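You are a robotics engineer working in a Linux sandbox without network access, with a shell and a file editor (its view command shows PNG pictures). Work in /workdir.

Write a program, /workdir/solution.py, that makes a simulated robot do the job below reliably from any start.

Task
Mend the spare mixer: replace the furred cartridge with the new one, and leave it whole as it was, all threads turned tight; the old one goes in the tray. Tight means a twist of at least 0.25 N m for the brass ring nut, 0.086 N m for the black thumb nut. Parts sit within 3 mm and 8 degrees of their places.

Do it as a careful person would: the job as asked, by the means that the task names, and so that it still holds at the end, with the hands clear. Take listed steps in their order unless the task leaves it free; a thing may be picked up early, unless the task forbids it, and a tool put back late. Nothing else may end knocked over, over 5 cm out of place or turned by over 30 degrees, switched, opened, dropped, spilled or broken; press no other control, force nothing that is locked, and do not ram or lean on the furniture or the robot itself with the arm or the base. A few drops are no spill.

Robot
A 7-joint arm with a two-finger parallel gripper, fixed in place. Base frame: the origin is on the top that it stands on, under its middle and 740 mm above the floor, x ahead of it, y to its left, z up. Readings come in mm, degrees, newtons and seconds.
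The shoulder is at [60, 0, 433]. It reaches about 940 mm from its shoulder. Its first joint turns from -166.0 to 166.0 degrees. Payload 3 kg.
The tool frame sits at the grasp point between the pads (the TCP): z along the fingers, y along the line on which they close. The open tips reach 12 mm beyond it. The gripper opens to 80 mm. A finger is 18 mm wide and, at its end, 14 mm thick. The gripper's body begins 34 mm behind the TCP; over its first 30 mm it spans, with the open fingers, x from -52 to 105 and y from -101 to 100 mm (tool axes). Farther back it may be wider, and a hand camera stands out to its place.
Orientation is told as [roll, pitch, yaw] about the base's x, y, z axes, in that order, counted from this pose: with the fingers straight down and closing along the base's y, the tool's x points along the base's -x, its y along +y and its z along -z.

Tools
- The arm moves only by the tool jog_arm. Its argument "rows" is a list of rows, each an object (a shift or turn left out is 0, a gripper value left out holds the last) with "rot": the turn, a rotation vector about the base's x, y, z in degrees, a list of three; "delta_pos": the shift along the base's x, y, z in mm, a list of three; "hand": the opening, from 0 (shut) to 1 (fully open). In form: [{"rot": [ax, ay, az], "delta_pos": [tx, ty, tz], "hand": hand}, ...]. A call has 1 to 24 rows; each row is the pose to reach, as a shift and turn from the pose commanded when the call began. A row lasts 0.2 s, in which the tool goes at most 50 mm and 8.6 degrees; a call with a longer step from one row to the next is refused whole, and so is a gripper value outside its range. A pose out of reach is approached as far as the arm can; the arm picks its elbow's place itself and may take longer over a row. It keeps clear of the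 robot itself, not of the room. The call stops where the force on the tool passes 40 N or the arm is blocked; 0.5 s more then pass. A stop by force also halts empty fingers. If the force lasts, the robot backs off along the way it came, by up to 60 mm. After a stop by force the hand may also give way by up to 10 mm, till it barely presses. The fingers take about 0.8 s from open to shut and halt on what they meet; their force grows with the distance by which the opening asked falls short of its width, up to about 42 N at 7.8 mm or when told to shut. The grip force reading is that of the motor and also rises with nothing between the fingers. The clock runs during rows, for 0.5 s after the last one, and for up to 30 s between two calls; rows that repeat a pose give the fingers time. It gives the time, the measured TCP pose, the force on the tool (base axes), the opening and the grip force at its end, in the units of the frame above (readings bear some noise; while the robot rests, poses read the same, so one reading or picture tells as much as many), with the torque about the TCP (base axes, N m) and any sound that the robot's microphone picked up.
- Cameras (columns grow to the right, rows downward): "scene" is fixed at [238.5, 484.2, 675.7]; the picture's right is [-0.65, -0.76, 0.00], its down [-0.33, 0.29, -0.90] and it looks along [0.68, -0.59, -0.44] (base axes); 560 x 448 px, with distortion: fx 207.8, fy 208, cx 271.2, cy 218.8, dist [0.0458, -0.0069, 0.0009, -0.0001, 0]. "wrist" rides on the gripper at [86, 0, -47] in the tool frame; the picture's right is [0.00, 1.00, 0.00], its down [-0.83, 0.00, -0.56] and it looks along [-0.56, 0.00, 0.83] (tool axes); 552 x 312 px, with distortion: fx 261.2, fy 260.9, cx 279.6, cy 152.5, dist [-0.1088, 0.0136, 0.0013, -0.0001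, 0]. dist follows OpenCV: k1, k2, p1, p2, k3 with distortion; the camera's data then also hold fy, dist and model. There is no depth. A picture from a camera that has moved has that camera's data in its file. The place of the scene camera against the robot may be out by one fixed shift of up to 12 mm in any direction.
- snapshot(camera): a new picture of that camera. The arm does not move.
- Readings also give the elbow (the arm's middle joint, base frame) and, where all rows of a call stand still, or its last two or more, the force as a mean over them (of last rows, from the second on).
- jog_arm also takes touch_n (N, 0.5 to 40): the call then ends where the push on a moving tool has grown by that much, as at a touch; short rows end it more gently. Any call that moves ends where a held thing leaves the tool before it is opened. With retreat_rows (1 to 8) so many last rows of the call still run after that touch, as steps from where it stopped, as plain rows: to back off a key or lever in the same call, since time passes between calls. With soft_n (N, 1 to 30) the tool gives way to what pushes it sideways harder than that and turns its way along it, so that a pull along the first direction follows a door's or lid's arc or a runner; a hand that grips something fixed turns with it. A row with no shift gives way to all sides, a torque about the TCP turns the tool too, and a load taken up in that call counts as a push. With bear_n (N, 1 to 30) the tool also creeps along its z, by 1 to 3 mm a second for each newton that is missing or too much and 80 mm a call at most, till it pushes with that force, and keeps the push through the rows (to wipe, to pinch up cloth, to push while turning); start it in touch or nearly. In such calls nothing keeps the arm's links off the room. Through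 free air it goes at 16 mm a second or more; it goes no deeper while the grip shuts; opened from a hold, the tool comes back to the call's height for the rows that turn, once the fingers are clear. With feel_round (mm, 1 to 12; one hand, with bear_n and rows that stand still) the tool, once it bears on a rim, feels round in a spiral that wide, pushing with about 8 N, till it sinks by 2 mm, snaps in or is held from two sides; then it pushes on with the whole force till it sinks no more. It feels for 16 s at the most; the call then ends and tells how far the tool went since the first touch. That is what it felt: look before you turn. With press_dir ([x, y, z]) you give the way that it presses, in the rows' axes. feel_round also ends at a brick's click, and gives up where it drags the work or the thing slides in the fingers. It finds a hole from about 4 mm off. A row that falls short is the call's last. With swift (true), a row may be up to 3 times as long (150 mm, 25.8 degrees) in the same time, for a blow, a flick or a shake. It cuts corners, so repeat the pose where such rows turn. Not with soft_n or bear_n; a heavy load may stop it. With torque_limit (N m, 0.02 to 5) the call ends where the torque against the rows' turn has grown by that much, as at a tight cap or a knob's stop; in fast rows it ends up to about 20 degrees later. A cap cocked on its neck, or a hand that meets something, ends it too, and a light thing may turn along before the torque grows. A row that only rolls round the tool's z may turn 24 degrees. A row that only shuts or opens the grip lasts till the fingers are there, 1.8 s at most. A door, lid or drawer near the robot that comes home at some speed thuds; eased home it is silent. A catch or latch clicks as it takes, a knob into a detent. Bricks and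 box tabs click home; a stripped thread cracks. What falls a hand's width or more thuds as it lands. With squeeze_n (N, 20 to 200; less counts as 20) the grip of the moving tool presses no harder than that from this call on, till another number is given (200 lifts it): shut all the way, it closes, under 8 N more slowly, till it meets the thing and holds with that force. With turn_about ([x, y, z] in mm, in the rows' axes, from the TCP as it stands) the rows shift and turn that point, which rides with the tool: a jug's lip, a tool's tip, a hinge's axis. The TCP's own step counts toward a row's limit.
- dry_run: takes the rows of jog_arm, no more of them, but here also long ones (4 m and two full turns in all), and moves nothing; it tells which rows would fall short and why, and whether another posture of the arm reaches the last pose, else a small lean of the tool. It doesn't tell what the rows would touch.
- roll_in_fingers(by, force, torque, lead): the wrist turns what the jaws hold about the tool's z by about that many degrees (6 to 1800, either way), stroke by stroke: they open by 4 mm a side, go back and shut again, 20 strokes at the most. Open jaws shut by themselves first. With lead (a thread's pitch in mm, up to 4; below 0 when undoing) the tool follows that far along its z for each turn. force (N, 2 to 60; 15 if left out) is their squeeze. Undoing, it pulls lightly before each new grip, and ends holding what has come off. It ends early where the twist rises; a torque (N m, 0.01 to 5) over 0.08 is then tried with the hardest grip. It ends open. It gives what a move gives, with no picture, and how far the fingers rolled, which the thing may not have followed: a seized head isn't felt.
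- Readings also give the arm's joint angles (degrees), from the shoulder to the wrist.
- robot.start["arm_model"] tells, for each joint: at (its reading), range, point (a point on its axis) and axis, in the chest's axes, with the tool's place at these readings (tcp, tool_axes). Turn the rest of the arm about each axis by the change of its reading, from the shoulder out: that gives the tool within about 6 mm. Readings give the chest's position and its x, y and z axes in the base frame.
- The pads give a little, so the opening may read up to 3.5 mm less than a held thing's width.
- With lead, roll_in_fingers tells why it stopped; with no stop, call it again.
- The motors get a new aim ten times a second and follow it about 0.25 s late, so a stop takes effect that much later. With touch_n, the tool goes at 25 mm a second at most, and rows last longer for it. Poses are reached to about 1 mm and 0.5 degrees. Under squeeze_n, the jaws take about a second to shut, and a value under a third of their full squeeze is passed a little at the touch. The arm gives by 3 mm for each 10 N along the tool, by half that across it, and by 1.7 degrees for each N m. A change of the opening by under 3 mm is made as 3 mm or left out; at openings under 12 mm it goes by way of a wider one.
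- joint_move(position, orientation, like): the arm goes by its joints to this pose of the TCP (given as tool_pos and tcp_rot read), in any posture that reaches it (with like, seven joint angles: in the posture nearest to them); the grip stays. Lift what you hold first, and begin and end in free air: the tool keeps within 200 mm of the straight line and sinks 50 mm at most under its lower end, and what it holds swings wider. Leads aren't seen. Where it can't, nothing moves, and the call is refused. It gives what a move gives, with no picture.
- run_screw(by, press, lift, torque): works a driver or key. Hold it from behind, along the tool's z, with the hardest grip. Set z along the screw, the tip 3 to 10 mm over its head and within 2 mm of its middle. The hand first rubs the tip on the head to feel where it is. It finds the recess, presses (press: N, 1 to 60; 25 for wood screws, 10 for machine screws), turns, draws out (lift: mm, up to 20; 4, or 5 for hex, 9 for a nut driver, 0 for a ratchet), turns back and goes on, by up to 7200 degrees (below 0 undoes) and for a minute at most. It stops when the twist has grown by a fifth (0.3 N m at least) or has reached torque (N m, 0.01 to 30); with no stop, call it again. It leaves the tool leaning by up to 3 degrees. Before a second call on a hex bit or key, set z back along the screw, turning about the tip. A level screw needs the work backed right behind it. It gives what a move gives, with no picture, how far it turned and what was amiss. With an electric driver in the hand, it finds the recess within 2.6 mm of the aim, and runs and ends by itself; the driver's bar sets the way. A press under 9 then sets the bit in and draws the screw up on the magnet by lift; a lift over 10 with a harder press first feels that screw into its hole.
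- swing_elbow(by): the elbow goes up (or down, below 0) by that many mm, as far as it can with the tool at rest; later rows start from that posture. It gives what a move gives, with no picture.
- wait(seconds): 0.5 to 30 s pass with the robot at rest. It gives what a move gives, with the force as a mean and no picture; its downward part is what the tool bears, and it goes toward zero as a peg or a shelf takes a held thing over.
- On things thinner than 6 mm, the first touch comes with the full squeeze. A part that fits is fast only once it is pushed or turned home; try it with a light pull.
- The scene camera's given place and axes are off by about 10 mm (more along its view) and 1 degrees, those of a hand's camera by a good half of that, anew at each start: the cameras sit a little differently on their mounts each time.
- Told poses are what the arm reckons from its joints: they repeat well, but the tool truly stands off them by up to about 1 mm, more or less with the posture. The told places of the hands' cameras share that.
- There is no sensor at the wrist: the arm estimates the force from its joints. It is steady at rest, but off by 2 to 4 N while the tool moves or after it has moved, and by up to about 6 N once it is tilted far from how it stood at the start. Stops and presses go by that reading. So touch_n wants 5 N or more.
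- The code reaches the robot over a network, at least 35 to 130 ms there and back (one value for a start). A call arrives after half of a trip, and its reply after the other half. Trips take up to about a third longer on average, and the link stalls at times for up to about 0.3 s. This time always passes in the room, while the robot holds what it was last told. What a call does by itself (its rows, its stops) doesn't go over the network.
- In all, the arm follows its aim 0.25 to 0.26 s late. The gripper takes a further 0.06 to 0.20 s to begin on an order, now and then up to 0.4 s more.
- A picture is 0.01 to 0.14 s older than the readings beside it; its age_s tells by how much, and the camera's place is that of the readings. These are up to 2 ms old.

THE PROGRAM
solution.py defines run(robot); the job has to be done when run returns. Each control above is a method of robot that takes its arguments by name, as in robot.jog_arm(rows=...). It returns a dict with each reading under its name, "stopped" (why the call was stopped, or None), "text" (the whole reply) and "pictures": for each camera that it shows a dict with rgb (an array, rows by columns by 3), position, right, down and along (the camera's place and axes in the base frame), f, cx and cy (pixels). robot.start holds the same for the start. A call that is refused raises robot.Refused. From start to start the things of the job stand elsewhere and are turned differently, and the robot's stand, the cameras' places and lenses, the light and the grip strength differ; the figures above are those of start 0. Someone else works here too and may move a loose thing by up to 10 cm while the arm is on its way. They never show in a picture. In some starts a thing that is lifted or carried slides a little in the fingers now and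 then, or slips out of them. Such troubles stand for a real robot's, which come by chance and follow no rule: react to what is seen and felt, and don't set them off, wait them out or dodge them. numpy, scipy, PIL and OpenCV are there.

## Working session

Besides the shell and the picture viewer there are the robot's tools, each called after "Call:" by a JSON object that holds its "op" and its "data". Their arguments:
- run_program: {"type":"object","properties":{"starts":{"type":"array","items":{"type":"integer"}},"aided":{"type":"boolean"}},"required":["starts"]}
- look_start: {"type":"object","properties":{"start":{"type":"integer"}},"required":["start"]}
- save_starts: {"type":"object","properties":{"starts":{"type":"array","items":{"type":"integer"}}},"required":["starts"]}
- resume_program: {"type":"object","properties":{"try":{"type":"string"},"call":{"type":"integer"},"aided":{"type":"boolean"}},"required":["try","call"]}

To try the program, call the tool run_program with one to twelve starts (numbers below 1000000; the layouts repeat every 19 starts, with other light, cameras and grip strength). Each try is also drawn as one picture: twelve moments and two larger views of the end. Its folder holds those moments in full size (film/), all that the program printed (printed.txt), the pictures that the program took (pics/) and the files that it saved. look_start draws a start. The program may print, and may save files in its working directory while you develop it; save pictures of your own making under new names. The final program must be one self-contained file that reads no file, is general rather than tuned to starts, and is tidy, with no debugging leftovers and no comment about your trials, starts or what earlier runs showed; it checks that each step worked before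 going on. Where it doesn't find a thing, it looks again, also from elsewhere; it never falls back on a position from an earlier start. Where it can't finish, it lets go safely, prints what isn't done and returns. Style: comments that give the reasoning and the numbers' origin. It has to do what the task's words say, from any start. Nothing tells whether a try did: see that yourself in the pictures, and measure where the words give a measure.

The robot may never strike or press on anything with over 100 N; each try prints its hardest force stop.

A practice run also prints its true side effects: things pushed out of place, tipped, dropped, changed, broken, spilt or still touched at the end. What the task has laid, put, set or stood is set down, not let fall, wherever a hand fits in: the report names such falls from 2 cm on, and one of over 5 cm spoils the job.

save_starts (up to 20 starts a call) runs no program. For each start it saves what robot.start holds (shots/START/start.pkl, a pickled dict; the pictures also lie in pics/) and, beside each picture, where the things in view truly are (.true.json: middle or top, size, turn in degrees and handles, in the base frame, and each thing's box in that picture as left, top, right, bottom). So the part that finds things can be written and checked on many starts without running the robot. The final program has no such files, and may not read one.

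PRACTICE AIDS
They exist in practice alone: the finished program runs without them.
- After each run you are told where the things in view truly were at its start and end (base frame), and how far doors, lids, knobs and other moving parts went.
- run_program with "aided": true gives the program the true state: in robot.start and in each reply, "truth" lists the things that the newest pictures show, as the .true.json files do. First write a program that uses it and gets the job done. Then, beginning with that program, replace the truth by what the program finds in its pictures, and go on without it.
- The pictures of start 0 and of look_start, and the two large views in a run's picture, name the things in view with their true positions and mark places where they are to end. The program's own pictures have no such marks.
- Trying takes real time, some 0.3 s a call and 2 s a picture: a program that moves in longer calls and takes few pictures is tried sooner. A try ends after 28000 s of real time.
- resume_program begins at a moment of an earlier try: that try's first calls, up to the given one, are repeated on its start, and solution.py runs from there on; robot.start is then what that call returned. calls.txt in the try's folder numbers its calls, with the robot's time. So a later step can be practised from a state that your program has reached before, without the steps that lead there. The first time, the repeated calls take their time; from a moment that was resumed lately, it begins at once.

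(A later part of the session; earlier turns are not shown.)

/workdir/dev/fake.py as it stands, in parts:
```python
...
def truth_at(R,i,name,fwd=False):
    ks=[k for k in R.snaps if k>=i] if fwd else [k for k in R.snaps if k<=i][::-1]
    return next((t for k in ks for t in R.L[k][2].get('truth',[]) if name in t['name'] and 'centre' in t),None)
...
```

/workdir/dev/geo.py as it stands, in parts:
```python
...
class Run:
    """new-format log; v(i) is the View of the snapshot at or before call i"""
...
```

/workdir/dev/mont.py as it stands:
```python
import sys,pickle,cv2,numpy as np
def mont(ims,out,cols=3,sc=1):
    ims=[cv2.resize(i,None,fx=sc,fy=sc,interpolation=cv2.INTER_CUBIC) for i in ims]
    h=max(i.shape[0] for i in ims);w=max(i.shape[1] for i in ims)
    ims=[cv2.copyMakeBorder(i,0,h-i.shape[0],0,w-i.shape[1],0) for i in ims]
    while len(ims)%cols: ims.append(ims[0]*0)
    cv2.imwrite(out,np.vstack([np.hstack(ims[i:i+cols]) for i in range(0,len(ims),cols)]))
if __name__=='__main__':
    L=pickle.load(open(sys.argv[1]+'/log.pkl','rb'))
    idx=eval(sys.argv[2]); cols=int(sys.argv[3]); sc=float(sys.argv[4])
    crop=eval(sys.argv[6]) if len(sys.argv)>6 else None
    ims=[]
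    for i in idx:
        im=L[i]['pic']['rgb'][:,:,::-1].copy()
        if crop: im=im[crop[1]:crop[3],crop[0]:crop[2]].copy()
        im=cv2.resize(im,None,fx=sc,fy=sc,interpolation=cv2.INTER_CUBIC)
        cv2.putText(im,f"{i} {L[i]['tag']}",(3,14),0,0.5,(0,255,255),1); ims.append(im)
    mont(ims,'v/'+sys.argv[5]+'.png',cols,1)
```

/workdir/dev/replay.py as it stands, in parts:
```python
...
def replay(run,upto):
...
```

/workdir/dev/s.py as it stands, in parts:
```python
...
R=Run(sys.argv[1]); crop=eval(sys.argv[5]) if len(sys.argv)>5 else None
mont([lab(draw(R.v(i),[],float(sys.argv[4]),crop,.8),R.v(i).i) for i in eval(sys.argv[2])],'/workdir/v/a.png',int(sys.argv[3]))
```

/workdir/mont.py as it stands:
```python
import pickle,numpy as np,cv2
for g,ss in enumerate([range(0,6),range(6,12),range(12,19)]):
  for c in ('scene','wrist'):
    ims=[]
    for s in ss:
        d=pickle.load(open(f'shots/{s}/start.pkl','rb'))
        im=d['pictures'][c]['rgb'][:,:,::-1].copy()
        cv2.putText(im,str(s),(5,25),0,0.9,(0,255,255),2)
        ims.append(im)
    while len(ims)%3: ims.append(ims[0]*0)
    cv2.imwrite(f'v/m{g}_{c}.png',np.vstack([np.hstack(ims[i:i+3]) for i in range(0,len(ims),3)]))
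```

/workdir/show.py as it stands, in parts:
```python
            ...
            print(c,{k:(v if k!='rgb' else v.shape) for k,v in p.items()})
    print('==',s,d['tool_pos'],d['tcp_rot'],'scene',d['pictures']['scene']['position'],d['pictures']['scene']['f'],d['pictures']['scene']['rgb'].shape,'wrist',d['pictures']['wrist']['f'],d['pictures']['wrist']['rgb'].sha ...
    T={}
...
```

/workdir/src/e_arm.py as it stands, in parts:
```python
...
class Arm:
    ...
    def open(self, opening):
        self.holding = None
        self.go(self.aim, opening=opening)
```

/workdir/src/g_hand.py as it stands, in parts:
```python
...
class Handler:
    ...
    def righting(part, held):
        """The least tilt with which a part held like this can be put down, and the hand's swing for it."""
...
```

```bash
cd /workdir && cat dev/replay.py dev/fake.py dev/k8.py; cat src/b_models.py
```

```text
exec(open('/workdir/dev/fake.py').read())
import time
# replay a whole logged run offline to get the exact bench state at its end
class Stop(Exception): pass
def replay(run,upto):
    L=Run(run).L; n=[0]
    class Rob:
        start=L[0][2]
        class Refused(Exception): pass
        def __getattr__(s,name):
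            def call(**kw):
                n[0]+=1
                if n[0]>upto: raise Stop
                a,k,r=L[n[0]]; assert a==name,(n,a,name)
                if isinstance(r,str): raise Rob.Refused(r)
                return r
            return call
    keep=[]; init=Fitter.__init__
    def ini(s,r): init(s,r); keep.append(s)
    Fitter.__init__=ini
    try: globals()['run'](Rob())
    except Stop: pass
    Fitter.__init__=init
    return keep[0]
exec(open('/workdir/dev/geo.py').read())
for f in sorted(glob.glob('/workdir/src/[g-h]_*.py')): exec(compile(open(f).read(),f,'exec'))
def trace(*a): pass
def fitter(R):
    class Rob: start=R.L[0][2]
    F=Fitter(Rob); F.bench=R.bench(); F.camera=R.v(R.snaps[0]); F.arm.mount=R.mount; F.arm.grey=R.grey
    F.bench.note(TRAY,R.mixer@Pose((275,0,10))); return F
PARTS={p.name:p for p in (THUMB_NUT,LEVER,COLLAR,RING_NUT,OLD,NEW,TRAY)}
def truth_at(R,i,name,fwd=False):
    ks=[k for k in R.snaps if k>=i] if fwd else [k for k in R.snaps if k<=i][::-1]
    return next((t for k in ks for t in R.L[k][2].get('truth',[]) if name in t['name'] and 'centre' in t),None)
def state(F,R,i,but=None):
    """bench from the latest truth"""
    for n,p in PARTS.items():
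        t=truth_at(R,i,n)
        if t and p is not but:
            c=(p.points.min(0)+p.points.max(0))/2*([1,1,1] if p is LEVER else [0,0,1])
            F.bench.where[p]=Pose(t['centre'],turn(Z*t['yaw'])@turn(X*t['tilt']))@Pose(-c)
"""graspability of rest poses: roll from a random spot till blocked or for a random way"""
exec(open('/workdir/dev/fake.py').read())
from multiprocessing import Pool
import time
def one(a):
    run,n=a; R=Run(run); part=PARTS[n]; F=fitter(R); B=F.bench; rng=np.random.default_rng(1)
    order=[OLD,RING_NUT,COLLAR,LEVER,THUMB_NUT]
    for q in order[order.index(OLD if part is NEW else part):]: del B.where[q]
    res=[]; T=0
    def hit(pose): return any(s.holds(pl.into(pose.out(part.points)+.3*Z)).any() for S,pl in B.things(part)+[([BOARD],B.board)] for s in S)
    def at(A,p): return part.resting(A,at_height(p,np.nan_to_num(B.level(p))))
    while len(res)<30:
        p=R.mixer.out(rng.uniform([-110,-110,0],[160,110,0])); tilt=rng.choice([0,90] if part is NEW else [0,0,180] if part is LEVER else [0,0,180,90])
        A=turn(Z*rng.uniform(0,360))@turn(X*tilt); w=towards(rng.uniform(0,360))
        if hit(at(A,p)): continue
        z=B.level(p)
        for _ in range(int(rng.exponential(50))):
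            z2=min(z,np.nanmax(B.levels(p+2*w+circle(part.radius)),initial=0))
            if hit(part.resting(A,at_height(p+2*w,z2))): break
            p=p+2*w; z=z2
        if hit(at(A,p)) or B.inland(p)<20: continue
        B.note(part,at(A,p)); r=9; p0=p; t0=time.time()
        for k in range(6):
            if F.grasp(part): r=k; break
            push=F.nudge(part)
            if not push: break
            w=(push[1]-push[0])[:3]; n_=np.linalg.norm(w); w=w/n_; p=p+w*(n_-7)
            for _ in range(30):
                if hit(at(A,p)): p=p+2*w
            B.note(part,at(A,p))
        T=max(T,time.time()-t0)
        res.append((r,*R.mixer.into(p0)[:2].astype(int).tolist(),int(tilt)))
    return f'{run[-2:]} {n}: {np.bincount([r[0] for r in res],minlength=4)[:4]} {T:.0f}s none {[r[1:] for r in res if r[0]==9]}'
for s in Pool(2).map(one,[(r,n) for r in sys.argv[1:] for n in ('thumb nut','lever','collar','ring nut','new cartridge')],1): print(s)


# ---------------------------------------------------------------- the things
# Sizes are measured from pictures. The mixer's frame has its origin on the table under
# the axis of the body and x along the spout; a part's frame has it in the part's foot.

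def lifted(solids, z):
    """The same solids, z higher."""
    solids = [copy.copy(solid) for solid in solids]
    for solid in solids:
        solid.pose = Pose(Z * z) @ solid.pose
    return solids


BOARD_TOP = 10.0
BOARD = Block((-260, -100, 0), (320, 100, BOARD_TOP), blunt=8)
BODY = [Block((-53.4, -59.1, BOARD_TOP), (104.9, 59.1, 34.6), blunt=3),
        Round((34.6, 29.2), (36, 27.2), (113.3, 27.3)),
        Round((20, 11.2), (117.4, 11.2), pose=Pose(Z * 67.2, turn(Y * 78.5)))]
NECK = Round((113.3, 20.8), (124.8, 20.8), bore=18.4)
NOZZLE = Round((64, 10), (80, 10), pose=Pose(104 * X))
TRAY_FLOOR = 4.0
LEAFLET = Block((-210, 0, -40), (210, 297, 0), pose=Pose(Z * 7, turn(X * 60)))      # an A3 sheet on an easel


def hull_points(solids):
    """Points along the solids' edges and down their round sides."""
    points = [solid.edges(1e3 * towards(yaw), 6)[0] for solid in solids for yaw in (0, 45, 90, 135)]
    return np.unique(np.vstack(points).round(1), axis=0)


class Part:
    """A loose thing. The first solid of its shape is its bulk.

    colour names its paint (see View.paint) and seat the height of its foot in the mixer.
    The fingers take it with the TCP grip above its foot and then read width. ways are
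    the hand's yaws against the part in which they can. shape is what to look for, if
    not all of its solids.
    """

    def __init__(self, name, colour, solids, seat=0.0, grip=0.0, width=0.0, ways=range(0, 360, 15), shape=None):
        self.name, self.colour, self.solids = name, colour, solids
        self.seat, self.grip, self.width, self.ways = seat, grip, width, ways
        self.shape = shape or solids
        self.points, self.bulk = hull_points(solids), self.shape[0].edges(1e3 * X, 1)[0]
        self.middle = 27 * Z if LUG in solids else ((self.bulk.min(0) + self.bulk.max(0)) / 2).round(1)
        self.radius = np.ptp(self.bulk[:, :2], axis=0).min() / 2
        self.span = np.linalg.norm(self.points - self.middle, axis=1).max()

    def resting(self, attitude, spot):
        """Its pose in this attitude with its middle over spot and its lowest point at spot's height."""
        return Pose(at_height(spot - attitude @ self.middle, spot[2] - np.min(self.points @ attitude[2])),
                    attitude)


CARTRIDGE = [Round((0, 17.3), (35.7, 17.3)), Round((35.7, 12.7), (47.8, 12.7)), Round((67.4, 2.4), (80, 2.4))]
STEM = Block((-4.6, -4, 47.8), (4.6, 4, 67.4))
LUG = Block((16.8, -2.7, 21), (20.6, 2.7, 31.5))

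STUD_TIP = 175.0
LOWEST = STUD_TIP - 34 + 0.2        # of the TCP over the stud, since the palm is 34 mm behind it

THUMB_NUT = Part("thumb nut", "black", [Round((0, 9.1), (12.7, 9.1), (14.1, 7.6), hollow=3)],
                 seat=167.2, grip=13.6, width=17)
LEVER = Part("lever", "chrome",
             [Round((0, 19.9), (17.3, 19.9), (21.6, 16.2), bore=2.7, hollow=4.8),
              Block((18, -8.1, -4), (87.5, 8.1, 0), pose=Pose(Z * 13.3, turn(Y * -10.2)))],
             seat=146, grip=14, width=39.4, ways=(0, 20, 40, 140, 160, 180, 200, 220, 320, 340))
COLLAR = Part("collar", "chrome", [Round((0, 27.3), (22.7, 27.3), (28.7, 21.7), bore=13.5, hollow=25)],
              seat=113.3, grip=22, width=52.1)
RING_NUT = Part("ring nut", "brass", [Round((0, 23.9), (16, 23.9), bore=13.1, hollow=21)],
                seat=116.6, grip=21, width=45.7)
OLD, NEW = (Part(name, colour, CARTRIDGE + [STEM, LUG], seat=95, grip=62, width=8.5,
                 ways=(90, -90, 0, 180), shape=CARTRIDGE + [Round((47.8, 5), (67.4, 5))])
            for name, colour in (("furred cartridge", "fur"), ("new cartridge", "deep blue")))
TRAY = Part("tray", "red",
            [Block(*np.sort([side * np.array([x, y, 0]), (38 * side, 64.4 * side, 27.6)], axis=0))
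             for x, y in ((35.5, -64.4), (-38, 62)) for side in (-1, 1)],
            shape=[Block((-38, -64.4, 4.3), (38, 64.4, 27.6), blunt=12), Block((-25, -50, 0), (25, 50, 5))])
MIXER = Part("mixer", "slate", BODY + [NECK, NOZZLE], shape=BODY)
GREY = COLLAR, LEVER, THUMB_NUT
WHOLE = BODY + [solid for part in GREY for solid in lifted(part.solids, part.seat)]


def entry(part):
    """The height at which a part's foot meets the mixer: the neck for a cartridge, else the stud."""
    return NECK.z[-1] if LUG in part.solids else STUD_TIP


def grips(part, pose):
    """The ways to hold a part as it lies: (point, the hand's yaws, width). All but the first are makeshifts."""
    yaws = heading(pose.R[:, 2]) + np.array([0, 180]) if 20 < pose.tilt < 160 else pose.yaw + np.array(part.ways)
    if pose.tilt < 45 or LUG in part.solids:
        yield pose.out(Z * part.grip), yaws, part.width
    else:       # upside down it is taken high, where the hand can swing farthest to turn it over
        yield pose.out(-5 * Z if pose.tilt > 160 and part in (COLLAR, RING_NUT) else part.middle), yaws, part.width
    if LUG in part.solids:          # by its body
        yield pose.out(part.middle), yaws if pose.tilt > 20 else range(0, 360, 15), 2 * part.radius
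    elif 60 < pose.tilt < 120:      # by its ends
        yield pose.out(part.middle), yaws + 90, 2 * part.middle[2]
    elif part is LEVER:             # by its handle
        yield pose.out([55, 0, 17]), pose.yaw + np.array([0, 180]), 16


def finger_solids(opening):
    half = opening / 2
    boxes = [((-10, -0.5, -10), (10, 15, 13)), ((-12, 8, -22), (12, 24, -10)), ((-12, 14, -40), (12, 32, -22))]
    return [Block(*np.sort([(x, side * (half + y), z) for x, y, z in box], axis=0))
            for box in boxes for side in (-1, 1)]
```

```bash
cd /workdir && cat > /tmp/r1.py <<'E'
exec(open('/workdir/dev/replay.py').read())
np.set_printoptions(suppress=True,precision=2)
F=replay('036_start155',232)
part=F.arm.holding; print(part.name,F.held.p,F.held.R,F.righting(part,F.held))
R=Run('036_start155')
for i in (224,232):
    print(i,truth_at(R,i,'furred'),R.L[i][2]['tool_pos'],R.L[i][2]['tcp_rot'])
cv2.imwrite('/workdir/v/a.png',np.hstack([R.L[i][2]['pictures']['wrist']['rgb'] for i in (224,232)])[...,::-1])
E
time python /tmp/r1.py
```

```text
Setback: the collar has slipped out of the fingers.
Setback: the furred cartridge has slipped out of the fingers.
Stopped, since there is no room to put the furred cartridge down. Not done: furred cartridge put in the tray, new cartridge fitted, ring nut fitted, collar fitted, lever fitted, thumb nut fitted
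furred cartridge [-21.39   0.06 -58.36] [[ 0.9  -0.    0.44]
 [-0.    1.    0.  ]
 [-0.44 -0.    0.9 ]] (np.float64(116.00867145049995), np.int64(38))Traceback (most recent call last):
  File "/tmp/r1.py", line 7, in <module>
    print(i,truth_at(R,i,'furred'),R.L[i][2]['tool_pos'],R.L[i][2]['tcp_rot'])
                                   ~~~~~~~~~^^^^^^^^^^^^
KeyError: 'tool_pos'

real	1m14.023s
user	1m20.581s
sys	0m0.536s
```

View /workdir/v/a.png

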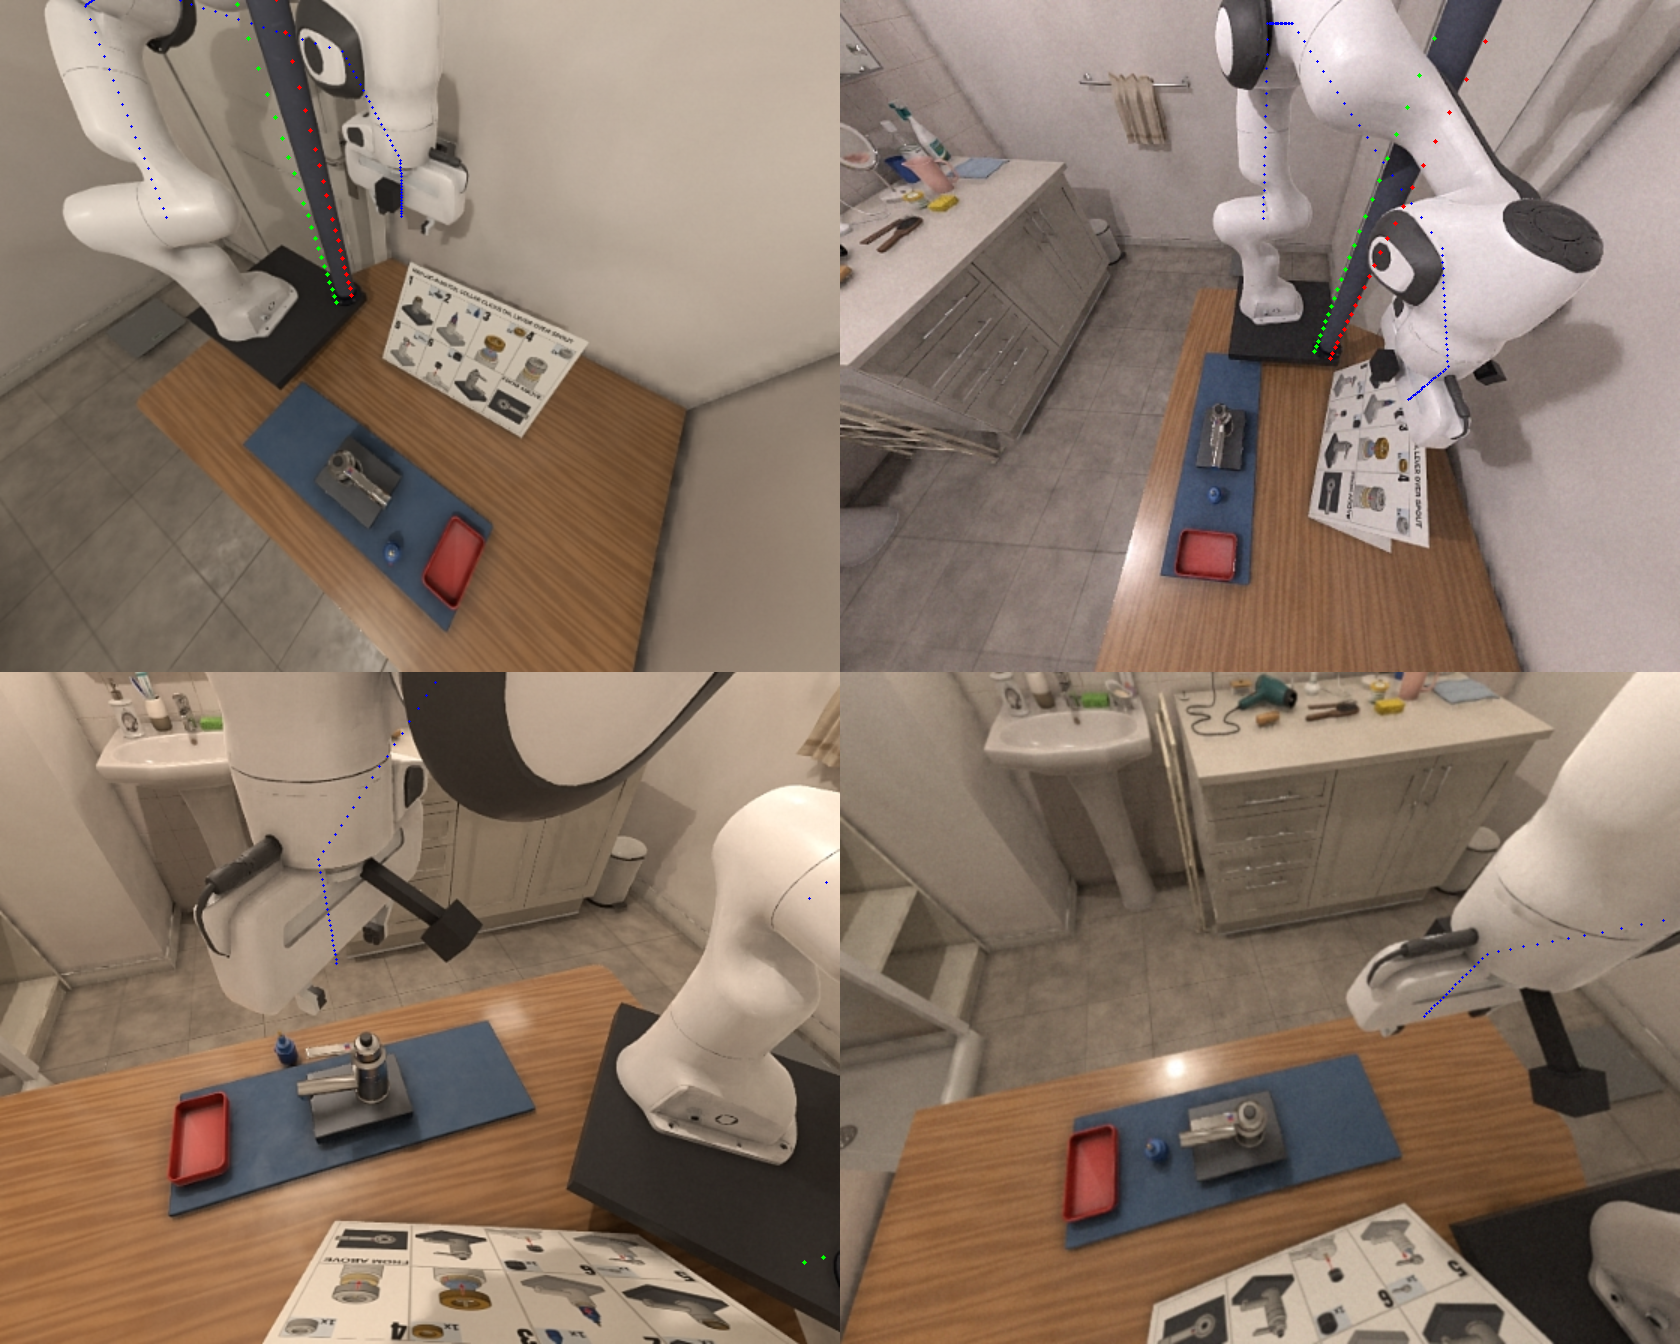

